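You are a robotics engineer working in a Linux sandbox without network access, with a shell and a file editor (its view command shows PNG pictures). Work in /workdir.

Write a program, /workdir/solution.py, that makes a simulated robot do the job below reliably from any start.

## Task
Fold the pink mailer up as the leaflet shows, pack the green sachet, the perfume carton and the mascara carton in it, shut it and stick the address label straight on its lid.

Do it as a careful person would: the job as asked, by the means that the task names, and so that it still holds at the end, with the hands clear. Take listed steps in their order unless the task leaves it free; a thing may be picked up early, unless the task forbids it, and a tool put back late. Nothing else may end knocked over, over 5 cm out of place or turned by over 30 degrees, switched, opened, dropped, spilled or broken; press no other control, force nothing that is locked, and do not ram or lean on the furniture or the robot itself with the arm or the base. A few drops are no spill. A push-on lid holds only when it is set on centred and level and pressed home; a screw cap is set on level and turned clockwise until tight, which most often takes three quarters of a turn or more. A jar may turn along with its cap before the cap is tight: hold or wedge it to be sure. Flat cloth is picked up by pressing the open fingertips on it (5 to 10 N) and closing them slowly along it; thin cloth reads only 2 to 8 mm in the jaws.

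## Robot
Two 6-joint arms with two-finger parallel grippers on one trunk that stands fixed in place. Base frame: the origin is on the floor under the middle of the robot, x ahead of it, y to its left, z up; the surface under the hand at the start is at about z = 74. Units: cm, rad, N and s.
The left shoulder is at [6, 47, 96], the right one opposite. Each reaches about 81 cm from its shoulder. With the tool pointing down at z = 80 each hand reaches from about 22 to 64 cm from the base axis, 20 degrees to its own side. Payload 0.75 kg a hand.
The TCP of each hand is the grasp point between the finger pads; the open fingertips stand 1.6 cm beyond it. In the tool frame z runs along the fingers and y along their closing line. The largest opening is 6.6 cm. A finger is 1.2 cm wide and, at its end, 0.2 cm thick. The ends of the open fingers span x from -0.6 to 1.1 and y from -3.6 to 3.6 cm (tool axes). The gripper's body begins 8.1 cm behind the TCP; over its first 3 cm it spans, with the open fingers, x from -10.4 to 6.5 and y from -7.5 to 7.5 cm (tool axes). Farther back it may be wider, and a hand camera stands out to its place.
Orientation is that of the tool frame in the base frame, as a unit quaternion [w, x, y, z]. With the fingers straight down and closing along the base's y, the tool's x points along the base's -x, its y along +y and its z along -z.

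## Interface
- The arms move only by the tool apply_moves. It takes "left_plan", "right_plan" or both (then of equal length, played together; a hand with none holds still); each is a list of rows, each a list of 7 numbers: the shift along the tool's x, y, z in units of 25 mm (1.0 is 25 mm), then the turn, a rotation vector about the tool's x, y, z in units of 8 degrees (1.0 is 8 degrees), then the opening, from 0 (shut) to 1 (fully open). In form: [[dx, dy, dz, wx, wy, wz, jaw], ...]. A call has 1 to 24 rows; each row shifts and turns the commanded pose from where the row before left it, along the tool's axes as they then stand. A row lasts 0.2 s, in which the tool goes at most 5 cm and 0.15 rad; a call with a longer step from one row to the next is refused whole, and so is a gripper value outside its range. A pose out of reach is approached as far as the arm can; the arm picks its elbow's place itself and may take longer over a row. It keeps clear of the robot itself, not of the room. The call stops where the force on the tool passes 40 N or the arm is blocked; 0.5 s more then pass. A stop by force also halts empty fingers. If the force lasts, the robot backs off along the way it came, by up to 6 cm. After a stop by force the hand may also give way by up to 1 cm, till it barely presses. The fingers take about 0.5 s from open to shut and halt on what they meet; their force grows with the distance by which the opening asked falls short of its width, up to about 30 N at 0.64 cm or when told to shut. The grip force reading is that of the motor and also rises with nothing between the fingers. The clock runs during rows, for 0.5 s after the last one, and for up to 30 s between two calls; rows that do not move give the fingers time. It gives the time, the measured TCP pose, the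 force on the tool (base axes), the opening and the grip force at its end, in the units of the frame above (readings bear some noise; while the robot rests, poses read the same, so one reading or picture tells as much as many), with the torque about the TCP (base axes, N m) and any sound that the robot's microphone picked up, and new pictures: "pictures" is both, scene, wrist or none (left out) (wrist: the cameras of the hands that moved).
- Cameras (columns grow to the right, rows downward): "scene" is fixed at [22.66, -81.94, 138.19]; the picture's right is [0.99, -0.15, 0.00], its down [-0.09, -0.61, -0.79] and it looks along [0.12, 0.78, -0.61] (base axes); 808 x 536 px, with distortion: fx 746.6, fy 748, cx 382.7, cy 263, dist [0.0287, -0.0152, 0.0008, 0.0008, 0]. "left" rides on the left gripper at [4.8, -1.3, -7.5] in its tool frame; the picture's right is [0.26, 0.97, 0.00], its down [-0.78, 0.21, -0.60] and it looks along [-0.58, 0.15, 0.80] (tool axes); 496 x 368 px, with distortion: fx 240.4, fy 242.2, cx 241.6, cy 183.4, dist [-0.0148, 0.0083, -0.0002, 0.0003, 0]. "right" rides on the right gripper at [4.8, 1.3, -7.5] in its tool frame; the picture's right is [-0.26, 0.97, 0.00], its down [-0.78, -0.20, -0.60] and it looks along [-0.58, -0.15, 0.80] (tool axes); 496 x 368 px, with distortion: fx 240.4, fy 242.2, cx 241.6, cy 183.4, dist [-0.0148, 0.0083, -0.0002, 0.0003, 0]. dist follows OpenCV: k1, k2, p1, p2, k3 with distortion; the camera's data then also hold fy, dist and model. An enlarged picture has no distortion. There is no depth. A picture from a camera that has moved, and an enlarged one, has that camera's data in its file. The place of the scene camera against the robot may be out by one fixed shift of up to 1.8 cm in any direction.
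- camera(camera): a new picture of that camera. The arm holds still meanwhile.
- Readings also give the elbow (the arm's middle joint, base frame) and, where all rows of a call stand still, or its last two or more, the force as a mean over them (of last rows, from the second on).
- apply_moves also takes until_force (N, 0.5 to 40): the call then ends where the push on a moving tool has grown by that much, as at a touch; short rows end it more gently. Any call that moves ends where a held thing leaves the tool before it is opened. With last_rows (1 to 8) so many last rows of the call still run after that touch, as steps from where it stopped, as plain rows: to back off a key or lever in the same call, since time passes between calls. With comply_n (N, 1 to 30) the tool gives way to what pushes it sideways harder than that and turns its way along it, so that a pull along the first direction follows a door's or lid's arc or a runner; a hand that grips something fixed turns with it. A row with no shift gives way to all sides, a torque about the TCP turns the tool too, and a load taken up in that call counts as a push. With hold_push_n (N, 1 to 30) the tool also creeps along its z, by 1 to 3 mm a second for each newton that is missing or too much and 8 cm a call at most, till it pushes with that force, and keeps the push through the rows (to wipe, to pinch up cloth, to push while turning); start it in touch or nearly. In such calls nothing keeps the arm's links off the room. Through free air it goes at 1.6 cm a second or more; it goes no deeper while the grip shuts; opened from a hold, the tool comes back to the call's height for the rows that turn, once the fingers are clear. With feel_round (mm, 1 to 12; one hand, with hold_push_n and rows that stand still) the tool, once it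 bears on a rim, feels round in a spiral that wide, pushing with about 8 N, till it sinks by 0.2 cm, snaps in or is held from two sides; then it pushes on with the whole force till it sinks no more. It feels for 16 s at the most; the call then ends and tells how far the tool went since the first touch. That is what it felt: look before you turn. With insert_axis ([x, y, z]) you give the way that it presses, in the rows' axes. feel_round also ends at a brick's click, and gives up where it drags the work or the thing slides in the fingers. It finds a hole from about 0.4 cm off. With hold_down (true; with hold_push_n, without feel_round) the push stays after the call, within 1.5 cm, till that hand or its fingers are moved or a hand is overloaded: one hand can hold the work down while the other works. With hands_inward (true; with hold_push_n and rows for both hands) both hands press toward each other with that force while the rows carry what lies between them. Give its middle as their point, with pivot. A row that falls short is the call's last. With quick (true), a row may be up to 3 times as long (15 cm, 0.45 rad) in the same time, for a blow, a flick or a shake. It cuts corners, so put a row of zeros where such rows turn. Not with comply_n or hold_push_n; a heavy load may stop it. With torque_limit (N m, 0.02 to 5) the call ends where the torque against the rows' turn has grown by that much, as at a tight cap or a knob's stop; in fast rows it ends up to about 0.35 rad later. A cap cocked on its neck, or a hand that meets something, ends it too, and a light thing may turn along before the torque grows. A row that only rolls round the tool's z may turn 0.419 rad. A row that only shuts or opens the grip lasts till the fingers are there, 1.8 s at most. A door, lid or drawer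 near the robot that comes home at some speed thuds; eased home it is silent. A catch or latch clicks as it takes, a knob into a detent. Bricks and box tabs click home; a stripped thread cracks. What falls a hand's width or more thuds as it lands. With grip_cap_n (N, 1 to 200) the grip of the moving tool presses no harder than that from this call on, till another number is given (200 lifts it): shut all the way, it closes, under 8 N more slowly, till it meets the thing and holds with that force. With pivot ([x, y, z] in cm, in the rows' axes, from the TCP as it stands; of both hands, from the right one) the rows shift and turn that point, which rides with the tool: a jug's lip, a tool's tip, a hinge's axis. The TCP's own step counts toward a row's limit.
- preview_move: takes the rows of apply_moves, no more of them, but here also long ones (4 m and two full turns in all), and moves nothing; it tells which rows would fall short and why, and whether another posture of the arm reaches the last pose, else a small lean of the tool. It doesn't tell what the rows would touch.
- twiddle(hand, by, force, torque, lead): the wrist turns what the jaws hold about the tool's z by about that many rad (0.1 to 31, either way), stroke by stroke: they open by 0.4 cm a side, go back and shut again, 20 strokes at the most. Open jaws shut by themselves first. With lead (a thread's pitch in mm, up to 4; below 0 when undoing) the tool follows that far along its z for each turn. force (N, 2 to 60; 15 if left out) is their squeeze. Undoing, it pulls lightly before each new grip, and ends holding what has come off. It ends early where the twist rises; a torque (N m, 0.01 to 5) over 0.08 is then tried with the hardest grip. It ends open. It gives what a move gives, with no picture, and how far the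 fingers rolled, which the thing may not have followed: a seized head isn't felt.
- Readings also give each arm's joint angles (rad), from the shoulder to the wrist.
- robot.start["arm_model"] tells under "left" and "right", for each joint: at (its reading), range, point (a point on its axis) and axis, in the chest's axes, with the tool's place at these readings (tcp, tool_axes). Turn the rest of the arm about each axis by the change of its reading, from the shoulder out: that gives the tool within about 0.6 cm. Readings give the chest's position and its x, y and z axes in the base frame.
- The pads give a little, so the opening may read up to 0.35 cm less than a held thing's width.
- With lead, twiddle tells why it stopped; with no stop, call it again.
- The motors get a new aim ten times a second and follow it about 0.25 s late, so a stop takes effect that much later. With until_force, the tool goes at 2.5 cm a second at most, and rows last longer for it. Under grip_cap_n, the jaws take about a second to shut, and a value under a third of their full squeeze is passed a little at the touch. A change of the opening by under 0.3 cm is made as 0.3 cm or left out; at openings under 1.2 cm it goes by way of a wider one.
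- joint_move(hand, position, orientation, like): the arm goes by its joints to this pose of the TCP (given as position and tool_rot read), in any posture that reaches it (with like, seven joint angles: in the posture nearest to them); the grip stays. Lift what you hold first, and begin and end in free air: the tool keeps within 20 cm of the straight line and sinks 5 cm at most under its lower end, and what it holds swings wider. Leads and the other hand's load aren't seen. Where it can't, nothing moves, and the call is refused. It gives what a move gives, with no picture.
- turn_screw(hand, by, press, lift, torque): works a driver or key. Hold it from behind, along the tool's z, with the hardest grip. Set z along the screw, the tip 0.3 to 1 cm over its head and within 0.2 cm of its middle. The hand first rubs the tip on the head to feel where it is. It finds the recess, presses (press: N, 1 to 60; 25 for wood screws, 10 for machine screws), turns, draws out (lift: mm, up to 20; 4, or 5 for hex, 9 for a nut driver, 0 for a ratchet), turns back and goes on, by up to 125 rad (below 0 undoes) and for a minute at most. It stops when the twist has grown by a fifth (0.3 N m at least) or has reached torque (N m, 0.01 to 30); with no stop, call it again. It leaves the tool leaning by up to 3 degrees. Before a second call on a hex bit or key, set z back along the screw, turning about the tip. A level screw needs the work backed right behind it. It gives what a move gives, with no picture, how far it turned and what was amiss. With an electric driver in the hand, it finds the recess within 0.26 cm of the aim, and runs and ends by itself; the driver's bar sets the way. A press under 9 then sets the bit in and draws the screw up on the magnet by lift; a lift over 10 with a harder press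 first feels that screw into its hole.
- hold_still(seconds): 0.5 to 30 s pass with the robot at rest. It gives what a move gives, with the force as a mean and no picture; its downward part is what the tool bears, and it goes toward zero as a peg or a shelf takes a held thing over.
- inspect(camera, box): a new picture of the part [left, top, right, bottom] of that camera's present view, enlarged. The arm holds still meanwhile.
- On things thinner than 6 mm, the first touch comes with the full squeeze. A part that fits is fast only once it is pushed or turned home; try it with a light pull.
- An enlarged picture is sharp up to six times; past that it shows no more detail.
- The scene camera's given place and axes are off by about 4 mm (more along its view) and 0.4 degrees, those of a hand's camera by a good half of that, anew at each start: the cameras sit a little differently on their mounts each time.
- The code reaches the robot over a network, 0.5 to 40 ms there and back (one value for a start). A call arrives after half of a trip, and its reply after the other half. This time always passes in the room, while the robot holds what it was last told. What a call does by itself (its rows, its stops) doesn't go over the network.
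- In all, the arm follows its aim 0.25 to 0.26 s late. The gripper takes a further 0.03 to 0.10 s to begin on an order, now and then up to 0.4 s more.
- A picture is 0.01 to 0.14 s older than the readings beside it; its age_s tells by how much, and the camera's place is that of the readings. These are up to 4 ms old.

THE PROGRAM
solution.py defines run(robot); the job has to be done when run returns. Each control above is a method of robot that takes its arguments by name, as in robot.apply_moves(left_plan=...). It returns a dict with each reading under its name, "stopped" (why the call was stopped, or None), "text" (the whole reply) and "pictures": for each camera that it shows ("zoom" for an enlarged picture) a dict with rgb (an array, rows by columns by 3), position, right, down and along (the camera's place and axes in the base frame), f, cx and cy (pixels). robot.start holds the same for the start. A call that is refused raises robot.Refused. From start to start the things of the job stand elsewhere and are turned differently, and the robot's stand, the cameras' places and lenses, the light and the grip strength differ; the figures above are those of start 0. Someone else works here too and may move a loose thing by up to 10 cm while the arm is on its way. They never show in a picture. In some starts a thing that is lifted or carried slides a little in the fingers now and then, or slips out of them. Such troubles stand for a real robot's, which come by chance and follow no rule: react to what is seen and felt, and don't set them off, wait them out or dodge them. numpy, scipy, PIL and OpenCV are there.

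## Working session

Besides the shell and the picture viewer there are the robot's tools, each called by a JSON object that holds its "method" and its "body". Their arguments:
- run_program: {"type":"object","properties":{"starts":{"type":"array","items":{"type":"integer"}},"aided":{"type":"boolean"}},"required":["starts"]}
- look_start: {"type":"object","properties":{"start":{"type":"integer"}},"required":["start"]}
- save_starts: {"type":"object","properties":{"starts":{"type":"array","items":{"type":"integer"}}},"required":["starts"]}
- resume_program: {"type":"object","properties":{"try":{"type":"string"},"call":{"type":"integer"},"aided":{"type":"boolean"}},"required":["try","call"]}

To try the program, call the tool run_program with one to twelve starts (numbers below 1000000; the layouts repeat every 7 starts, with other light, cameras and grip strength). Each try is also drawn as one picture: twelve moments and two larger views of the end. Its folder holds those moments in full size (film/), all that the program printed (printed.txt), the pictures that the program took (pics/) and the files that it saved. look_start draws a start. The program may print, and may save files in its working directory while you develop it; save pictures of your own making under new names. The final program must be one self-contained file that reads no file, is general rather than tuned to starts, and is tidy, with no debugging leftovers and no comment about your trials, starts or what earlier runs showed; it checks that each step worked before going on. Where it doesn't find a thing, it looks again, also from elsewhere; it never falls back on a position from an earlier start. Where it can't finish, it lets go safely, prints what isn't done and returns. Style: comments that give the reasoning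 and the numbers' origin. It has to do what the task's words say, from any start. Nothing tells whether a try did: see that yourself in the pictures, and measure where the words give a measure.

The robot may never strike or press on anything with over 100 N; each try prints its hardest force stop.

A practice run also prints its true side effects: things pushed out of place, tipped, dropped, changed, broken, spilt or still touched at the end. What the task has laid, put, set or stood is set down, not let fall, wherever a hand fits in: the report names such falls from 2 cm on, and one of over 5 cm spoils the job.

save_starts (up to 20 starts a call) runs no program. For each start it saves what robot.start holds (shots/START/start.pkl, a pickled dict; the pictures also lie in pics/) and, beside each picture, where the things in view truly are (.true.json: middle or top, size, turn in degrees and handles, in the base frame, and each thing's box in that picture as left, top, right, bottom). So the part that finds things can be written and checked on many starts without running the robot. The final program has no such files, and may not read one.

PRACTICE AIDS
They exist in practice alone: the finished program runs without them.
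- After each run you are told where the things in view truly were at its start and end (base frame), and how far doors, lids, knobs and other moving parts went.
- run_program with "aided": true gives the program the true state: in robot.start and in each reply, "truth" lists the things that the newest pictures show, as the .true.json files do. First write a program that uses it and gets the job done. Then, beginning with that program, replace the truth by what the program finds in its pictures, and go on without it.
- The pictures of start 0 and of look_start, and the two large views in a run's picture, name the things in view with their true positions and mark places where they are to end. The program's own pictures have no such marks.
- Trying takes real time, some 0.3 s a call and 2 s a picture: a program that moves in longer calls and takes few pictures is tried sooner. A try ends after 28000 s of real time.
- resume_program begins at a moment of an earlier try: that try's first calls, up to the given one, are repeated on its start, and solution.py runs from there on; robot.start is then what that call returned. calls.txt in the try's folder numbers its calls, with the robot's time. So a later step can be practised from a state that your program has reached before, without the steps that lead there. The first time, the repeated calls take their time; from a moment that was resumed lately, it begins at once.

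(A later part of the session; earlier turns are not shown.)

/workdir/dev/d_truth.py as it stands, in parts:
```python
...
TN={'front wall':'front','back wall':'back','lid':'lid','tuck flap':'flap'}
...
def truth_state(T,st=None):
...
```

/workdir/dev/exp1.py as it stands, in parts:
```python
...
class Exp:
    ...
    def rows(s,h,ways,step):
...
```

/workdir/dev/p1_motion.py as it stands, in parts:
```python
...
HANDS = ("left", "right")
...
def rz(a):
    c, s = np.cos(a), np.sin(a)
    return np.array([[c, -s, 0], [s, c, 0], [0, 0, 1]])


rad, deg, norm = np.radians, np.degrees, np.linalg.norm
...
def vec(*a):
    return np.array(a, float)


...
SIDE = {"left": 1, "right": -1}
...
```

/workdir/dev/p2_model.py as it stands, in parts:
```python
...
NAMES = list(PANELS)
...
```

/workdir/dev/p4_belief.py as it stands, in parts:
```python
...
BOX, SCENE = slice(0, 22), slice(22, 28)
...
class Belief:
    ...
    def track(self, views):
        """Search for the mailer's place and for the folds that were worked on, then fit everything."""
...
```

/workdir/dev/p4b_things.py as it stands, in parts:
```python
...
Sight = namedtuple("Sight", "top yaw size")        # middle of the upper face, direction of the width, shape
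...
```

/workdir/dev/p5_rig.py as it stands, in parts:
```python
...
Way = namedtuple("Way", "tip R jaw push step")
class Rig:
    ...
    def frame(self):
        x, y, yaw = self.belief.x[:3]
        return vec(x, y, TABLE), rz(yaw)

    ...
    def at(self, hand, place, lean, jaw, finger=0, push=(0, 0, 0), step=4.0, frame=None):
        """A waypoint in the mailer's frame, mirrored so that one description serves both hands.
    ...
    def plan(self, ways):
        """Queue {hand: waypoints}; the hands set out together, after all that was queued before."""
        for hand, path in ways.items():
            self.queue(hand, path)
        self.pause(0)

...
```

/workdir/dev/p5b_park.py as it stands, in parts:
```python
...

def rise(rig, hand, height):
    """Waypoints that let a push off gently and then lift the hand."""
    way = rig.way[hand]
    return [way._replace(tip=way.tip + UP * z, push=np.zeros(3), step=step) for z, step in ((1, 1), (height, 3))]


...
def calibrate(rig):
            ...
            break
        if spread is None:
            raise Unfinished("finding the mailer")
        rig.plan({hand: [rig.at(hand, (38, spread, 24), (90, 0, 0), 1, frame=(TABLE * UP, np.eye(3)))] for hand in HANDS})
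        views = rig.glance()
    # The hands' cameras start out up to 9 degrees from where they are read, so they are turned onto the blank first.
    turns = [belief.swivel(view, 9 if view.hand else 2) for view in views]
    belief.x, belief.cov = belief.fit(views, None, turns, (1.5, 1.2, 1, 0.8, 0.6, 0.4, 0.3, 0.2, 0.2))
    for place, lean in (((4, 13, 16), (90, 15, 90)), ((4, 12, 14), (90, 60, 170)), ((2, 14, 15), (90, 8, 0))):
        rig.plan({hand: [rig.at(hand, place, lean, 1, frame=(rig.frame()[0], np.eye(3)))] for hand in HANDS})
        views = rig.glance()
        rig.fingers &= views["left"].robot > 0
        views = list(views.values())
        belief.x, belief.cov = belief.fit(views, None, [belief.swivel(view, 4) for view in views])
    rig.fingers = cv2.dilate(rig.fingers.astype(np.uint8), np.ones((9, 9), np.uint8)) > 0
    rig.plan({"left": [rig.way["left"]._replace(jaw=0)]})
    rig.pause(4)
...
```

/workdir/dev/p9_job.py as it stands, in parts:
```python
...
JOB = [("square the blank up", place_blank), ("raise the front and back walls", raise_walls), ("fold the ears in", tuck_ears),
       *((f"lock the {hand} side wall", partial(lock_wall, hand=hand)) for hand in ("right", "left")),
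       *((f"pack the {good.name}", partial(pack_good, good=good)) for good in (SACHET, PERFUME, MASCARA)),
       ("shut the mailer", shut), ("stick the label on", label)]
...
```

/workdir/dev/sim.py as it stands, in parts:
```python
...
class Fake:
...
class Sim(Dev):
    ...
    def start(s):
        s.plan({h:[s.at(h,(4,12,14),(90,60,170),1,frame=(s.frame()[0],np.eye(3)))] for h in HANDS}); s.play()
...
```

```bash
cd /workdir/dev; cat d_dev.py d_truth.py sim.py clr.py; cat s7.py s8.py; cat v0.py
```

```text
SHORT={n:(n[0].upper() if n[0] in 'lr' and ' ' in n else '')+{'front':'F','back':'B','lid':'Lid','flap':'Flap','outer':'o','top':'t','inner':'i','front ear':'fe','back ear':'be','wing':'w','floor':''}[n.split(' ',1)[1] if ' ' in n else n] for n in NAMES}
def fmt(v): return ' '.join(f'{a:.1f}' for a in v)
def angles(st,seen=NAMES,old=None): return ' '.join(f'{SHORT[n]}{"=" if n in seen else "?"}{deg(st[5+i]):.0f}' for i,n in enumerate(NAMES) if i and (abs(deg(st[5+i]))>1.5 if old is None else abs(deg(st[5+i]-old[5+i]))>1))
class Dev(Rig):
    """aided harness: truth for the mailer, vision for the arms, resumable"""
    verbose=True; shown=None
    def __init__(s,robot):
        s.n=0; s.hist=[]; s.true=np.zeros(22); s.shift=np.zeros(3); s.memo={}
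        super().__init__(robot)
        if robot.start['clock']>0:
            best=None
            for f in sorted(glob.glob('/workdir/runs/*/hist2.pkl'))[-40:]:
                for e in pickle.load(open(f,'rb')):
                    d=abs(e[0]-robot.start['clock'])*.1+np.abs(np.array(e[1])-robot.start['left_position']).sum()+np.abs(np.array(e[2])-robot.start['right_position']).sum()
                    if best is None or d<=best[0]: best=(d,e)
            d=pickle.loads(best[1][3]); print('resume',round(best[0],2),best[1][4])
            s.belief.x,s.belief.cov=d.pop('x'),d.pop('cov'); s.way={h:Way(*w) for h,w in d.pop('way').items()}; s.__dict__.update(d)
        s.upd()
    def upd(s):
        if 'truth' in s.last: s.true=truth_state(s.last['truth'],s.true)
    def mark(s,name):
        d=dict(x=s.belief.x,cov=s.belief.cov,way={h:tuple(w) for h,w in s.way.items()},**{k:getattr(s,k) for k in('command','q','lag','true','shift','memo','n')})
        s.hist.append((s.last['clock'],s.last['left_position'],s.last['right_position'],pickle.dumps(d),name)); pickle.dump(s.hist,open('hist2.pkl','wb'))
        print('== mark',name,'call',s.n,'t',s.last['clock'])
    def call(s,name,**k):
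        r=super().call(name,**k); s.n+=1; s.upd()
        if r.get('pictures'): pickle.dump({**{k:v for k,v in s.last.items() if k!='arm_model'},'x':s.belief.x.copy(),'cov':s.belief.cov.copy(),'true':s.true.copy(),'shift':s.shift},open(f'pic{s.n:03d}.pkl','wb'))
        extra=[l for l in r['text'].split('\n') if any(w in l for w in('short','stopped','sound','click','heard'))]
        if extra: print('  !!',extra)
        if s.verbose and name=='apply_moves':
            o,B=s.frame(); line=f"{s.n} {s.last['clock']:.1f}"
            for h in HANDS:
                if np.abs(np.array(k[h+'_plan'])[:,:6]).sum()>0: line+=f" {h[0]} {fmt((s.pose(h)[0]-o)@B*vec(1,SIDE[h],1))} F {' '.join('%.0f'%f for f in s.last[h+'_wrist_force']@B*vec(1,SIDE[h],1))} w{s.last[h+'_grip_width']:.1f}/{s.last[h+'_gripper_force']:.0f};"
            m=[t for t in s.last.get('truth',[]) if t['name']=='pink mailer']
            seen=[TN.get(t['name'][12:]) for t in s.last.get('truth',[])]; old=s.shown if not r.get('pictures') else None
            s.shown=s.true.copy() if old is None else np.where(abs(deg(s.true-old))>1,s.true,old)
            print(line,angles(s.true,seen,old),'|',fmt(s.true[:3]*vec(1,1,57.3)),*[f"z{t['centre'][2]} t{t['tilt']}" for t in m if t['tilt'] or t['centre'][2]>74.2])
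        return r
    log=[]
    def play(s,*a,**k):
        super().play(*a,**k)
        for h in HANDS:
            q=read_joints(s.last,h); s.log.append((s.n,h,joints(h,*s.command[h],q),q,s.last[h+'_wrist_force'],s.last[h+'_ft_torque'],tuple(s.way[h]),s.pose(h)[0],s.q[h].copy()))
        pickle.dump(s.log,open('log.pkl','wb'))
    def sync(s):
        s.belief.x[BOX]=s.true; s.belief.x[:3]+=s.shift
    def start(s):
        B=s.belief; V=s.views()
        for v in V:
            if v.hand: B.sight_fingers(v)
        B.x[:3]=B.locate_flat(V)[1]
        B.x,B.cov=B.fit(V,None,[B.swivel(v,B.x,9 if v.hand else 2) for v in V],(1.5,1.2,1,.8,.6,.4,.3,.2,.2))
        for place,lean in (((4,13,16),(90,15,90)),((4,12,14),(90,60,170))):
            s.plan({h:[s.at(h,place,lean,1,frame=(s.frame()[0],np.eye(3)))] for h in HANDS}); s.play('wrist'); V=s.views()
            B.x,B.cov=B.fit(V,None,[B.swivel(v,B.x,4) for v in V])
        s.shift=B.x[:3]-s.true[:3]; print('shift',s.shift)
    def ang(s,n): return deg(s.true[5+INDEX[n]])
    def expect(s,hand,**k):
        for n,a in k.items(): s.true[5+panel_index(hand,n)]=rad(a)
    def expect_pose(s,p): pass
    def touch(s,h,z):
        x=s.belief.x.copy(); z0=s.pose(h)[0][2]; super().touch(h,z); s.shift=s.shift+(s.belief.x-x)[:3]; print('  touch',h,'%.2f -> %.2f'%(z0-74,s.pose(h)[0][2]-74))
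    def thing(s,n):
        for t in s.last.get('truth',[]): s.memo['T'+t['name']]=t
        return s.memo.get('T'+n)
    def snap(s,name='address label',size=60):
        if OFFLINE: return
        P=s.robot.start['pictures'].get('scene') or s.memo.get('scene') or s.call('camera',camera='scene')['pictures']['scene']; s.memo['scene']=P
        px=View(P).project(s.pose(s.snaphand)[0])[0]; px=np.clip(px,size,[808-size,536-size])
        s.call('inspect',camera='scene',box=[int(a) for a in (px[0]-size,px[1]-size*.75,px[0]+size,px[1]+size*.75)])
        t=s.thing(name); print('   ',name,t and (t['centre'],t['yaw'],t['tilt'],t['size'],t['foot_top_z']),'tip',s.pose(s.snaphand)[0])
    snaphand='left'
    pics='both'
    def look(s):
        s.play(s.pics); s.sync()
    def need(s,n,lo):
        if s.ang(n)<lo: s.play('both'); print('FAILED',n,s.ang(n),lo); raise SystemExit
    def steps(s,*L):
        for name,f in L:
            if name in s.memo: continue
            try: f()
            except SystemExit: return
            except Blocked as e: print('BLOCKED',e); s.play('both'); return
            s.memo[name]=1; s.mark(name)
def square(b):
    for i in range(3):
        if norm((b.belief.x[:3]-BENCH)*(1,1,20))>.8: square_up(b)

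import pickle,glob,os,time
np.set_printoptions(precision=2, suppress=True, linewidth=170)
TN={'front wall':'front','back wall':'back','lid':'lid','tuck flap':'flap'}
for h in HANDS: TN.update({h+' outer wall':h+' outer',h+' wall top':h+' top',h+' inner wall':h+' inner',h+' front ear':h+' front ear',h+' back ear':h+' back ear',h+' lid wing':h+' wing'})
def truth_state(T,st=None):
    st=np.zeros(22) if st is None else st.copy()
    D={t['name']:t for t in T}
    for n,t in D.items():
        if n[12:] in TN: st[5+INDEX[TN[n[12:]]]]=rad(t['now'])
        elif 'now' in t: print('unknown',n)
    if 'pink mailer' in D:
        m=D['pink mailer']; st[:4]=*m['centre'][:2],rad(m['yaw']+90),0
        A=[np.zeros(2)];B=[m['centre'][:2]]
        R,t=placed(np.r_[0,0,0,0,0,0,st[6:]])
        for n,x in D.items():
            if n[12:] in TN:
                i=INDEX[TN[n[12:]]]
                if 'ear' in n or 'wing' in n: continue
                A.append((R[i]@HINGE[i]+t[i])[:2]);B.append(x['pivot'][:2])
        if len(A)>4 and m['tilt']<1:
            A=np.array(A)@[1,1j];B=np.array(B)@[1,1j]
            y=np.angle(((B-B.mean())*np.conj(A-A.mean())).sum()); c=B.mean()-np.exp(1j*y)*A.mean(); st[:3]=c.real,c.imag,y
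    return st
"""offline check: python dev/sim.py script.py [layout] ; prints reach, singularity and clearances of every play()"""
import sys,json,glob
for f in ('p1_motion','p2_model','p3_view','p4_belief','p5_rig','p6_fold','p7_shut','p8_goods','d_truth','d_dev'): exec(compile(open(f'/workdir/dev/{f}.py').read(),f,'exec'))
def boxes(jaw):
    B={'rail':((-3.6,-7.5,-10.3),(2.5,7.5,-7.5)),'cube':((2.5,-2.4,-9.2),(6.2,2.4,-6.8)),'brkt':((-11.5,-2.5,-14),(-6.5,2.5,-9.5)),'arm':((-6.5,-1.5,-15),(-3,1.5,-12)),'motor':((-3.3,-3.3,-22),(3.3,3.3,-10))}
    for s in(1,-1):
        for z0,z1,hx,y in((-1.5,-.3,1.15,1.25),(-2.8,-1.5,1.5,1.75),(-4,-2.8,1.9,2.15),(-7.5,-4,2.5,2.5)):
            a,b=sorted((s*(3.3*jaw+.2),s*(3.3*jaw+y))); B[f'fin{s}{z0}']=((.2-hx,a,z0),(.2+hx,b,z1))
    return B
def cloud(lo,hi,d=1.0): return np.array(list(product(*[np.linspace(a,b,max(2,int((b-a)/d)+1)) for a,b in zip(lo,hi)])))
def sdf(P,lo,hi):
    q=np.abs(P-(vec(*lo)+hi)/2)-(vec(*hi)-lo)/2; return (norm(np.maximum(q,0),axis=1)+np.minimum(q.max(1),0)).min()
GRID=[]
for o,(n,off) in zip(OUTLINE,SIDES):
    g=cloud(o.min(0),o.max(0),.6); g=g[(g@n.T>=off-.02).all(1)]; GRID.append(np.r_[np.unique(g,axis=0),o])
OBS={'stand':cloud((10,-50,80),(17.5,50,83.3),2),'block':cloud((26,-40,76.4),(54,-26.5,76.4),2),'cartons':cloud((29,-39,78.1),(44,-28,78.1),1.5),'sachet':cloud((45,-37,76),(51,-29,82.4),1.5),'feeder':cloud((31,32,74),(54,46,81.5),2),'leaflet':cloud((66,-20,74),(66,20,74),2)}
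class Fake:
    class Refused(Exception): pass
    def __init__(s): s.start=pickle.load(open('/workdir/shots/2/start.pkl','rb'))
class Sim(Dev):
    def __init__(s,robot):
        super().__init__(robot); s.track={h:[] for h in HANDS}; s.t=0; s.true[:3]=[float(a) for a in (sys.argv[2].split(',') if len(sys.argv)>2 else (36,2,0))]; s.true[2]=rad(s.true[2]); s.sync()
    def start(s):
        s.plan({h:[s.at(h,(4,12,14),(90,60,170),1,frame=(s.frame()[0],np.eye(3)))] for h in HANDS}); s.play()
    def mark(s,n): print('==',n,'t %.0f'%s.t)
    def add_row(s,h,tip,R,jaw,push):
        super().add_row(h,tip,R,jaw,push); s.track[h]+=[(tip,R,jaw,s.q[h],s.rows[h][-1][:2])]*(len(s.rows[h])-len(s.track[h]))
    def pause(s,n):
        super().pause(n)
        for h in HANDS: w=s.way[h]; s.track[h]+=[(w.tip,w.R,w.jaw,s.q[h],s.rows[h][-1][:2] if s.rows[h] else 0)]*(len(s.rows[h])-len(s.track[h]))
    def call(s,*a,**k): return {'stopped':None,'text':''}
    def play(s,*a,**k):
        s.pause(0)
        n=len(s.rows['left']); s.t+=n*.2+.5*np.ceil(n/24); R,t=placed(s.true); before=getattr(s,'shape',s.true.copy()); s.shape=s.true.copy()
        out={}
        def note(key,d,i):
            if d<out.get(key,(9,))[0]: out[key]=(d,i)
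        for i in sorted(set(list(range(0,n,2))+[n-1])) if n else []:
            for h in HANDS:
                tip,A,jaw,q,C=s.track[h][i]; p=tip-A@TIP; Bx=boxes(jaw); loc=lambda P:(P-p)@A
                note(h[0]+' q5',abs(q[4])*3,i); note(h[0]+' q2',(1.2-q[1])*30,i); note(h[0]+' reach',60-norm(p-HAND*A[:,2]-SHOULDER[h])-1,i); note(h[0]+' q46',(3.03-max(abs(q[3]),abs(q[5])))*6,i)
                if i: note(h[0]+' qdot',3-10*abs(q-s.track[h][i-1][3]).max()+1,i)
                o=HANDS[h=='left']; t2,A2,j2,_,C2=s.track[o][i]; other=np.concatenate([cloud(*b,2) for b in boxes(j2).values()])@A2.T+t2-A2@TIP
                oc=((other-t2+A2@TIP)@A2@C2[1].T+C2[0]-C[0])@C[1]
                for nm,(lo,hi) in Bx.items():
                    nm=nm[:3] if nm[:3]=='fin' else nm
                    note(f'{h[0]} {nm}-table',(cloud(lo,hi,99)@A.T+p)[:,2].min()-74+(.6 if nm=='fin' else 0),i)
                    if h=='left': note(f'l {nm}-other',sdf(loc(other),lo,hi),i); note(f'l {nm}-cmd',sdf(oc,lo,hi)-.5,i)
                    for on,P in OBS.items(): note(f'{h[0]} {nm}-{on}',sdf(loc(P),lo,hi),i)
                    if i==n-1 or s.whole:
                        for j in range(17):
                            if abs(R[j,2,2])<.999 or t[j,2]>75: note(f'{h[0]} {nm}-{SHORT[NAMES[j]]}',sdf(loc(GRID[j]@R[j].T+t[j]),lo,hi)-.15,i)
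        fr=sys._getframe(1); fr=fr.f_back if fr.f_code.co_name=='look' else fr
        if any(d<0.8 for d,i in out.values()): print(f'{fr.f_code.co_name}:{fr.f_lineno} rows {n}',' '.join(f'[{k} {d:.1f}@{i}]' for k,(d,i) in out.items() if d<0.8))
        if n: s.command={h:s.rows[h][-1][:2] for h in HANDS}
        s.rows={h:[] for h in HANDS}; s.track={h:[] for h in HANDS}
    whole=True
    def touch(s,*a): pass
    def expect_pose(s,p): s.true[:3]=p
    def expect(s,hand,**k):
        for n,a in k.items(): s.true[5+panel_index(hand,n.replace('_',' '))]=rad(a)
Dev=Sim; OFFLINE=True; VAR=int(os.environ.get("V",2))
exec(compile(open(sys.argv[1]).read(),'script','exec')); run(Fake())
"""clearance of one left-hand pose in the box frame (box at BENCH)"""
import sys
src=open('/workdir/dev/sim.py').read().split('class Fake')[0]; exec(src)
np.set_printoptions(precision=1, suppress=True, linewidth=170)
def state(**f):
    st=np.zeros(22); st[:3]=BENCH
    for n,a in f.items():
        n=n.replace('_',' ')
        for nm in ([n] if n in INDEX else ['left '+n,'right '+n]): st[5+INDEX[nm]]=rad(a)
    return st
def cloud_of(st):
    R,t=placed(st); return {SHORT[NAMES[j]]:GRID[j]@R[j].T+t[j] for j in range(17)}
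def clear(C,place,lean,jaw,finger=0,skip=()):
    A=tool(*lean) if isinstance(lean,tuple) else lean
    tip=vec(BENCH[0]+place[0],BENCH[1]+place[1],74+place[2])-A[:,1]*finger*3.3*jaw; p=tip-A@TIP; out={}
    for nm,(lo,hi) in boxes(jaw).items():
        nm=nm[:3] if nm[:3]=='fin' else nm
        d=(cloud(lo,hi,99)@A.T+p)[:,2].min()-74+(.6 if nm=='fin' else 0); out[nm+'-table']=min(d,out.get(nm+'-table',9))
        for k,P in C.items():
            if nm+'-'+k in skip: continue
            out[nm+'-'+k]=min(sdf((P-p)@A,lo,hi)-.15,out.get(nm+'-'+k,9))
    q=joints('left',p,A)
    if q is None: out['reach']=-9
    else: out['q5']=abs(q[4])*3; out['q46']=(3.03-max(abs(q[3]),abs(q[5])))*6; out['reach']=59-norm(p-HAND*A[:,2]-SHOULDER['left'])
    return sorted((round(float(d),1),k) for k,d in out.items())
def run(robot):
    b=Dev(robot)
    if OFFLINE:
        for h in HANDS: b.expect(h,front=88,back=88,outer=90,top=82,inner=97,front_ear=90,back_ear=90,wing=103,lid=90,flap=88)
        b.sync(); b.plan({'left':[b.at('left',(-5,0,14),(90,20,0),1)],'right':[b.at('right',(8,14,9),(110,62,0),0)]}); b.play()
    def take():
        b.plan({'right':[b.at('right',(5,20,18),(90,30,0),1)]}); b.play()
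        take_label(b,(39.2+b.shift[0],38.8+b.shift[1]),rad(-20))
    b.steps(('take',take),('stick',lambda:stick_label(b)))
def run(robot):
    b=Dev(robot)
    if OFFLINE:
        for h in HANDS: b.expect(h,front=88,back=86,outer=90,top=82,inner=97,front_ear=90,back_ear=90)
        b.sync(); b.plan({'left':[b.at('left',(-1,12,9),(90,0,90),.7)],'right':[b.at('right',(-3,14,11),FLOOR_LEAN,0)]}); b.play()
    G={'green sachet':((48.2,-32.6,82.4),-1),'perfume carton':((40.7,-32.4,78.1),1),'mascara carton':((33.2,-32.3,78.1),7)}
    def show():
        for n in G:
            t=b.thing(n)
            if t: o,B=b.frame(); print('   ',n,(vec(*t['centre'])+b.shift*(1,1,0)-o)@B,t['yaw'],t['tilt'],t['size'],t['foot_top_z'])
    def tk(n,*a):
        top=vec(*G[n][0])+b.shift*(1,1,0)
        b.plan({'left':[aside(b,'left',(90,30,0))],'right':rise(b,'right',3)+[b.at('right',(0,0,8),(-90,10,180),1,frame=(top,np.eye(3)))]}); b.play('both')
        take(b,top,rad(G[n][1]),*a); show()
    b.steps(('tS',lambda:tk('green sachet',.6,SACHET_BITE,(90,0,0))),('lS',lambda:(lay_sachet(b),show())),
      ('tP',lambda:tk('perfume carton',2.8,CARTON_BITE,CARTON_LEAN)),('lP',lambda:(lay_carton(b,3.1,0,2.8,0),show())),
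      ('tM',lambda:tk('mascara carton',2.0,CARTON_BITE,CARTON_LEAN)),('lM',lambda:(lay_carton(b,-3,30,2,.6),show())),
      ('gflap',lambda:grip_flap(b,'left')),('wingR',lambda:squeeze_wing(b,'right')),('flap1',lambda:crease_flap(b,'left')),
      ('wingL',lambda:squeeze_wing(b,'left')),('lid1',lambda:crease_lid(b)),('lid2',lambda:shut_lid(b,'left')))
< truncated lines 229-231 >
...uppress=True, linewidth=170)
def loadpic(f):
    d=json.load(open(f.replace('.png','.json'))); d={k:np.array(v) if isinstance(v,list) else v for k,v in d.items()}
    d['rgb']=cv2.imread(f)[:,:,::-1].copy(); return d
exec(open('/workdir/dev/p3_view.py').read()); exec(open('/workdir/dev/p4_belief.py').read()); exec(open('/workdir/dev/p4b_things.py').read())
TN={'front wall':'front','back wall':'back','lid':'lid','tuck flap':'flap'}
for h in HANDS: TN.update({h+' outer wall':h+' outer',h+' wall top':h+' top',h+' inner wall':h+' inner',h+' front ear':h+' front ear',h+' back ear':h+' back ear',h+' lid wing':h+' wing'})
def truth_state(T,st=None):
    st=np.zeros(22) if st is None else st.copy()
    D={t['name']:t for t in T}
    for n,t in D.items():
        if n[12:] in TN: st[5+INDEX[TN[n[12:]]]]=rad(t['now'])
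        elif 'now' in t: print('unknown',n)
    if 'pink mailer' in D:
        m=D['pink mailer']; st[:4]=*m['centre'][:2],rad(m['yaw']+90),0
        A=[np.zeros(2)];B=[m['centre'][:2]]
        R,t=placed(np.r_[0,0,0,0,0,0,st[6:]])
        for n,x in D.items():
            if n[12:] in TN:
                i=INDEX[TN[n[12:]]]
                if 'ear' in n or 'wing' in n: continue
                A.append((R[i]@HINGE[i]+t[i])[:2]);B.append(x['pivot'][:2])
        if len(A)>4 and m['tilt']<1:
            A=np.array(A)@[1,1j];B=np.array(B)@[1,1j]
            y=np.angle(((B-B.mean())*np.conj(A-A.mean())).sum()); c=B.mean()-np.exp(1j*y)*A.mean(); st[:3]=c.real,c.imag,y
    return st
def draw(view,state,z=2,off=True):
    im=cv2.resize(view.rgb[:,:,::-1],None,fx=z,fy=z,interpolation=cv2.INTER_CUBIC)
    R,t=placed(state); k,P,px,n,g=rims_seen(view,state,R,t)
    if len(k)==0: return im
    o,occ=find_edges(view,px,n,np.full(len(k),3.0))
    for p,oo,c in zip(px,o,occ):
        cv2.circle(im,tuple(np.round(((p+.5)*z-.5)*8).astype(int)),10,(255,128,0) if c else (0,0,255) if np.isnan(oo) else (0,255,0),-1,cv2.LINE_AA,3)
    return im
def pnp(view,state,pos=1.5,ang=0.07):
    """free camera; returns residual info"""
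    e0,A0=view.eye.copy(),view.axes.copy(); R,t=placed(state)
    # coarse: rotate camera to maximise silhouette agreement
    best=None
    k,P,px,n,g=rims_seen(view,state,R,t); out=np.einsum('nij,nj->ni',R[RIM_PANEL[k]],RIM_OUT[k])
    m=cv2.GaussianBlur((view.pink*2.-1).astype(np.float32)*(view.robot==0),(0,0),3)
    for a in np.arange(-7,7.1,1):
      for b in np.arange(-7,7.1,1):
        for c in np.arange(-6,6.1,3):
            view.axes=A0@rotv(rad([a,b,c])); p,_=view.project(P); ok=view.inside(p)
            s=((view.sample((p-4*n)[None],m)-view.sample((p+4*n)[None],m))[0]*ok).sum()
            if best is None or s>best[0]: best=(s,view.axes)
    view.axes=best[1]
    W=np.diag([1/pos**2]*3+[1/ang**2]*3)
    for reach in (12,10,8,6,4,3,2.5,2.5,2.5):
        k,P,px,n,g=rims_seen(view,state,R,t)
        o,occ=find_edges(view,px,n,np.full(len(k),float(reach))); ok=~np.isnan(o)
        J=-np.c_[g,np.cross(P-view.eye,g)][ok]; r=o[ok]; d=np.zeros(6)
        x=np.r_[view.eye-e0,logr(view.axes@A0.T)]
        for it in range(4):
            w=1/(1+((r-J@d)/(reach/4))**2)
            H=J.T@(J*w[:,None])+W; d=np.linalg.solve(H,J.T@(w*r)-W@x)
        view.eye=view.eye+d[:3]; view.axes=rotv(d[3:])@view.axes
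    return dict(k=k[ok],r=r-J@d,g=g[ok],n=ok.sum(),N=(~occ).sum(),cov=np.linalg.inv(H),e0=e0,A0=A0)

def whites(k):
    return {c:table_colour(p) for c,p in pickle.load(open(f'/workdir/shots/{k}/start.pkl','rb'))['pictures'].items()}
def views_of(r,W,names=('scene','left','right')):
    return [View(p,W[c],*((c,read_joints(r,c)) if c in HANDS else ())) for c,p in r['pictures'].items() if c in names]
```

```bash
cd /workdir/dev; cp d_dev.py bak9/d_dev_old.py; cp sim.py bak9/sim_old.py
cat > d_dev.py <<'EOF'

SHORT={n:(n[0].upper() if n[0] in 'lr' and ' ' in n else '')+{'front':'F','back':'B','lid':'Lid','flap':'Flap','outer':'o','top':'t','inner':'i','front ear':'fe','back ear':'be','wing':'w','floor':''}[n.split(' ',1)[1] if ' ' in n else n] for n in NAMES}
def fmt(v): return ' '.join(f'{a:.1f}' for a in v)
def angles(st,seen=NAMES,old=None): return ' '.join(f'{SHORT[n]}{"=" if n in seen else "?"}{deg(st[5+i]):.0f}' for i,n in enumerate(NAMES) if i and (abs(deg(st[5+i]))>1.5 if old is None else abs(deg(st[5+i]-old[5+i]))>1))
import sys,builtins
LOG=None
def log(*a):
    global LOG
    if LOG is None: LOG=open('log.txt','a')
    builtins.print(*a,file=LOG,flush=True)
def print(*a):
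    builtins.print(*a); log('>>',*a)
def caller():
    f=sys._getframe(2); out=[]
    while f and len(out)<2:
        if f.f_code.co_name not in('play','look','glance','call','<lambda>'): out.append(f.f_code.co_name)
        f=f.f_back
    return '<'.join(out)
Plain=Rig
class Dev(Plain):
    """logs the estimate beside the truth; resumable"""
    shown=None; job=0
    def __init__(s,robot):
        s.n=0; s.hist=[]; s.true=np.zeros(22); s.things={}
        super().__init__(robot)
        if robot.start['clock']>0:
            best=None
            for f in sorted(glob.glob('/workdir/runs/*/hist3.pkl'))[-100:]:
                for e in pickle.load(open(f,'rb')):
                    d=abs(e[0]-robot.start['clock'])*.02+np.abs(np.array(e[1])-robot.start['left_position']).sum()+np.abs(np.array(e[2])-robot.start['right_position']).sum()
                    if best is None or d<=best[0]: best=(d,e)
            d=pickle.loads(best[1][3]); print('resume',round(best[0],2),best[1][4])
            s.belief.__dict__.update(d.pop('belief')); s.way={h:Way(*w) for h,w in d.pop('way').items()}; s.__dict__.update(d)
        s.upd()
    def upd(s):
        if 'truth' in s.last:
            s.true=truth_state(s.last['truth'],s.true)
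    def mark(s,name):
        d={k:v for k,v in s.__dict__.items() if k not in('robot','last','belief','way','hist','rows')}
        d.update(belief=dict(s.belief.__dict__),way={h:tuple(w) for h,w in s.way.items()},job=s.job)
        s.hist.append((s.last['clock'],s.last['left_position'],s.last['right_position'],pickle.dumps(d),name)); pickle.dump(s.hist,open('hist3.pkl','wb'))
        log('== mark',name,'call',s.n,'t',s.last['clock'])
    def call(s,name,**k):
        r=super().call(name,**k); s.n+=1; s.upd()
        if r.get('pictures'):
            pickle.dump({**{k:v for k,v in s.last.items() if k!='arm_model'},'x':s.belief.x.copy(),'belief':dict(s.belief.__dict__),'white':s.white,'true':s.true.copy(),'where':caller()},open(f'pic{s.n:03d}.pkl','wb'))
        extra=[l for l in r['text'].split('\n') if any(w in l for w in('short','stopped','sound','click','heard'))]
        if extra: log('  !!',extra)
        if name=='apply_moves':
            o,B=s.frame(); line=f"{s.n} {s.last['clock']:.0f} {caller()}"
            for h in HANDS:
                if np.abs(np.array(k[h+'_plan'])[:,:6]).sum()>1e-6 or abs(k[h+'_plan'][-1][6]-s.jaw[h])>.01: line+=f" {h[0]} {fmt((s.pose(h)[0]-o)@B*vec(1,SIDE[h],1))} F {' '.join('%.0f'%f for f in s.last[h+'_wrist_force']@B*vec(1,SIDE[h],1))} w{s.last[h+'_grip_width']:.1f}/{s.last[h+'_gripper_force']:.0f};"
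            if 'truth' in s.last:
                m=[t for t in s.last['truth'] if t['name']=='pink mailer']
                seen=[TN.get(t['name'][12:]) for t in s.last['truth']]; old=s.shown
                s.shown=s.true.copy() if old is None else np.where(abs(deg(s.true-old))>1,s.true,old)
                line+=' '+angles(s.true,seen,old)+' | '+fmt(s.true[:3]*vec(1,1,57.3))+' '.join(f" z{t['centre'][2]} t{t['tilt']}" for t in m if t['tilt'] or t['centre'][2]>74.2)
                for t in s.last['truth']:
                    if not t['name'].startswith('pink mailer') and 'centre' in t:
                        now=np.r_[t['centre'],(t.get('yaw') or 0)/10,(t.get('tilt') or 0)/10]; was=s.things.get(t['name'])
                        if was is not None and abs(now-was).max()>.3: line+=f" <{t['name'][:7]} {fmt((now[:3]-(*s.true[:2],74))@rz(s.true[2]))} y{t.get('yaw')} t{t.get('tilt')}>"
                        if was is None or abs(now-was).max()>.3: s.things[t['name']]=now
            log(line)
        return r
    def look(s,**k):
        t=time.process_time(); super().look(**k); x=s.belief.x
        if 'truth' in s.last:
            seen=[TN.get(t['name'][12:]) for t in s.last['truth']]
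            log(f'   LOOK {time.process_time()-t:.1f}s pose err',fmt((x[:3]-s.true[:3])*vec(1,1,57.3)),'|',' '.join(f'{SHORT[n]} {deg(x[5+i]):.0f}/{deg(s.true[5+i]):.0f}{"" if n in seen else "?"}' for i,n in enumerate(NAMES) if i and abs(deg(x[5+i]-s.true[5+i]))>3),'| unseen',[SHORT[NAMES[p]] for p in s.belief.worked])
        else: log('   LOOK',fmt(x[:3]*vec(1,1,57.3)),angles(x),'| unseen',[SHORT[NAMES[p]] for p in s.belief.worked])
_withdraw=withdraw
def withdraw(rig,blocked=False):
    _withdraw(rig,blocked); rig.mark(f'job{rig.job}')
STOP_AFTER=99
def run(robot):
    import traceback
    rig=Dev(robot)
    for number,(name,step) in enumerate(JOB):
        if number<rig.job: continue
        if number>STOP_AFTER: return
        rig.job=number
        try: step(rig)
        except (Unfinished,Blocked) as trouble:
            print('gave up on',trouble,'at',rig.n); return
        except Exception:
            print(traceback.format_exc()); return
        rig.job=number+1; rig.mark('done '+name); print('done:',name,rig.n,round(rig.last['clock']))
EOF
cat > mk.sh <<'EOF'
#!/bin/bash
# dev build: parts + logging harness + optional scripts
cd /workdir/dev; cat p1_motion.py p2_model.py p3_view.py p4_belief.py p4b_things.py p5_rig.py p5b_park.py p6_fold.py p7_shut.py p8_goods.py p9_job.py d_truth.py d_dev.py "$@" > ../solution.py
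python -c "import ast;ast.parse(open('/workdir/solution.py').read())"
EOF
python - <<'EOF'
s=open('/workdir/dev/sim.py').read()
head=s.split('class Fake')[0].replace("('p1_motion','p2_model','p3_view','p4_belief','p5_rig','p6_fold','p7_shut','p8_goods','d_truth','d_dev')","('p1_motion','p2_model','p3_view','p4_belief','p4b_things','p5_rig','p5b_park','p6_fold','p7_shut','p8_goods','p9_job','d_truth')")
head+='''SHORT={n:(n[0].upper() if n[0] in 'lr' and ' ' in n else '')+{'front':'F','back':'B','lid':'Lid','flap':'Flap','outer':'o','top':'t','inner':'i','front ear':'fe','back ear':'be','wing':'w','floor':''}[n.split(' ',1)[1] if ' ' in n else n] for n in NAMES}
'''
play=s[s.index('    def play(s,*a,**k):'):s.index('    whole=True')]
play=play.replace('s.true','s.belief.x[BOX]').replace("fr=fr.f_back if fr.f_code.co_name=='look' else fr","fr=fr.f_back if fr.f_code.co_name in('look','glance') else fr").replace("{fr.f_code.co_name}:{fr.f_lineno}","{fr.f_code.co_name}:{fr.f_lineno}<{fr.f_back.f_code.co_name}")
play=play.replace("        s.rows={h:[] for h in HANDS}; s.track","        s.jaw={h:s.way[h].jaw for h in HANDS}\n        s.rows={h:[] for h in HANDS}; s.track")
body='''class Fake:
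    class Refused(Exception): pass
    def __init__(s): s.start=pickle.load(open(f'/workdir/shots/{LAY}/start.pkl','rb'))
LAY=int(sys.argv[1]); FIRST=int(sys.argv[2]) if len(sys.argv)>2 else 0; LAST=int(sys.argv[3]) if len(sys.argv)>3 else 99
TRUTH={t['name']:t for f in glob.glob(f'/workdir/shots/{LAY}/pics/*.true.json') for t in (lambda d:d if isinstance(d,list) else d['things'])(json.load(open(f)))}
class Sim(Rig):
    fake=0
    def __init__(s,robot):
        s.track={h:[] for h in HANDS}; s.t=0; s.way={}; super().__init__(robot)
        m=TRUTH['pink mailer']; s.belief.x[:3]=*m['centre'][:2],rad(m['yaw']+90)
    def pose(s,h): return (s.way[h].tip,s.way[h].R) if h in s.way else super().pose(h)
    def width(s,h): return s.fake
    def add_row(s,h,tip,R,jaw,push):
        super().add_row(h,tip,R,jaw,push); s.track[h]+=[(tip,R,jaw,s.q[h],s.rows[h][-1][:2])]*(len(s.rows[h])-len(s.track[h]))
    def pause(s,n):
        super().pause(n)
        for h in HANDS: w=s.way[h]; s.track[h]+=[(w.tip,w.R,w.jaw,s.q[h],s.rows[h][-1][:2] if s.rows[h] else 0)]*(len(s.rows[h])-len(s.track[h]))
    def call(s,name,**k): s.t+=k.get('seconds',0); return {'stopped':None,'text':''}
    def look(s,**k): s.play(); s.t+=1; s.belief.worked={}
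    def glance(s,**k): s.play(); s.t+=1; return {'left':None,'right':None,'scene':None}
'''+play+'''    whole=True
def calibrate(rig):
    for place, lean in CALIBRATION_POSES:
        rig.plan({hand: [rig.at(hand, place, lean, 1, frame=(rig.frame()[0], np.eye(3)))] for hand in HANDS}); rig.play()
def check_pinch(*a): pass
def holds_label(rig): return True
def locate_good(views,good,shapes=None):
    t=TRUTH[good.name]; size,level=good.shapes[0]; RIG.fake=size[0]
    return Sight(vec(*t['centre'][:2],74+level+size[2]),rad((t['yaw']+45)%90-45),size)
def locate_label(*a):
    t=TRUTH['address label']; return vec(*t['centre'][:2],rad(t['yaw']+90))
def is_packed(rig,good):
    place,lean=((-0.5, 3, 14), (90, -12, 0))
    rig.plan({"right": [rig.at("right", (-2, 16, 15), lean, 1), rig.at("right", place, lean, 1)]}); rig.play(); return True
_stick=stick_label; STUCK=[]
def stick_label(rig): _stick(rig); STUCK.append(1)
def label_on_lid(rig): return vec(0,0,0) if STUCK else None
_lock=lock_side
def lock_side(rig,hand):
    c=rig.clicks; play=rig.play
    def p(*a,**k):
        if k.get('grip_cap_n')==200: rig.clicks+=2
        play(*a,**k)
    rig.play=p; _lock(rig,hand); del rig.play
RIG=Sim(Fake())
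for i,(name,step) in enumerate(JOB):
    if i>LAST: break
    Sim.quiet=i<FIRST
    step(RIG); print('==',i,name,'t %.0f'%RIG.t)
'''
body=body.replace("for i in sorted(set(list(range(0,n,2))+[n-1])) if n else []:","for i in sorted(set(list(range(0,n,2))+[n-1])) if n and not s.quiet else []:")
open('/workdir/dev/sim.py','w').write(head+body)
p=open('/workdir/dev/p5b_park.py').read()
p=p.replace("    for place, lean in (((4, 13, 16), (90, 15, 90)), ((4, 12, 14), (90, 60, 170)), ((2, 14, 15), (90, 8, 0))):","    for place, lean in CALIBRATION_POSES:")
p=p.replace("\n\n\ndef rise(","\nCALIBRATION_POSES = (((4, 13, 16), (90, 15, 90)), ((4, 12, 14), (90, 60, 170)), ((2, 14, 15), (90, 8, 0)))\n\n\ndef rise(")
open('/workdir/dev/p5b_park.py','w').write(p)
EOF
cat > chk.sh <<'EOF'
#!/bin/bash
# chk.sh layout firstjob lastjob
cd /workdir/dev; python sim.py "$@" 2>&1 | sed -E 's/ \[[lr] fin-[A-Za-z]{1,4} (0\.[0-9]|-0\.[0-4])@[0-9]+\]//g' | grep -v 'rows [0-9]*$' | cut -c1-300
EOF
ls ../shots/2/pics; head -c 600 ../shots/2/pics/000_scene.true.json; time ./chk.sh 2 0 2
```

```text
000_left.json
000_left.png
000_left.true.json
000_right.json
000_right.png
000_right.true.json
000_scene.json
000_scene.png
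000_scene.true.json
{"time_s": 0.0, "things": [{"name": "pink mailer", "centre": [37.0, -1.5, 74.1], "size": [18.6, 11.3, 0.3], "yaw": -85.0, "tilt": 0, "foot_top_z": [74.0, 74.3], "box": [346, 275, 428, 336]}, {"name": "green sachet", "centre": [46.6, -34.2, 78.4], "size": [6.0, 0.6, 8.0], "yaw": -90.0, "tilt": 0, "foot_top_z": [74.4, 82.4], "box": [425, 196, 439, 227]}, {"name": "pink mailer inside", "top": [37.4, -1.5, 74.3], "size": [14.2, 8.6], "yaw": -85.0}, {"name": "perfume carton", "centre": [39.1, -34.2, 77.2], "size": [7.5, 2.8, 1.7], "yaw": -87.0, "tilt": 0, "foot_top_z": [76.4, 78.1], "box": [443, 21== 0 square the blank up t 23
raise_back:170<achieve rows 19 [l fin-table 0.7@18] [l fin-Lw -0.8@18] [r rail-F 0.7@12]
raise_back:173<achieve rows 18 [r rail-F 0.7@0] [l fin-Lw -0.9@10]
raise_back:181<achieve rows 10 [l rail-Lw 0.5@9] [l fin-other 0.7@2] [l fin-Lw -1.0@6] [r rail-F 0.7@0]
raise_back:185<achieve rows 4 [l rail-cmd 0.2@3] [l rail-Lw 0.5@0] [l fin-Lw -0.6@0]
raise_back:187<achieve rows 8 [l rail-Lw 0.5@0] [l fin-Lw -0.6@0]
raise_back:191<achieve rows 4 [l rail-Lw 0.5@3] [l fin-Lw -1.0@3]
raise_back:191<achieve rows 4 [l rail-Lw 0.5@3] [l fin-Lid -0.5@2] [l fin-Lw -1.0@3]
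raise_back:196<achieve rows 11 [l rail-Lw 0.5@10] [l fin-Lid -0.6@10] [l fin-Lw -0.9@8]
park:32<withdraw rows 32 [l rail-Lw 0.5@0]
pry:100<raise_front rows 31 [l brkt-cmd 0.1@12] [l fin-F -0.5@6]
raise_front:221<achieve rows 5 [l brkt-cmd 0.6@4]
== 1 raise the front and back walls t 133
fold_ear:257<fold_ears rows 15 [l rail-Lw 0.4@14]
fold_ear:261<fold_ears rows 6 [l rail-Lw 0.6@0]
fold_ear:254<fold_ears rows 7 [l q46 0.1@6]
fold_ear:257<fold_ears rows 14 [l q46 0.2@0]
fold_ear:261<fold_ears rows 6 [l fin-Lfe -0.5@0]
fold_ear:261<fold_ears rows 6 [r fin-Rbe -0.6@0]
fold_ear:254<fold_ears rows 7 [r q46 0.2@6]
fold_ear:257<fold_ears rows 14 [r q46 0.3@0]
fold_ear:261<fold_ears rows 6 [r fin-Rfe -0.6@0]
straighten:289<achieve rows 21 [r fin-Rw -0.6@16] [r rail-Flap 0.3@14]
park:32<withdraw rows 30 [r fin-Rw -0.6@2]
== 2 fold the ears in t 225
real	0m6.266s
user	0m6.324s
sys	0m0.068s
```

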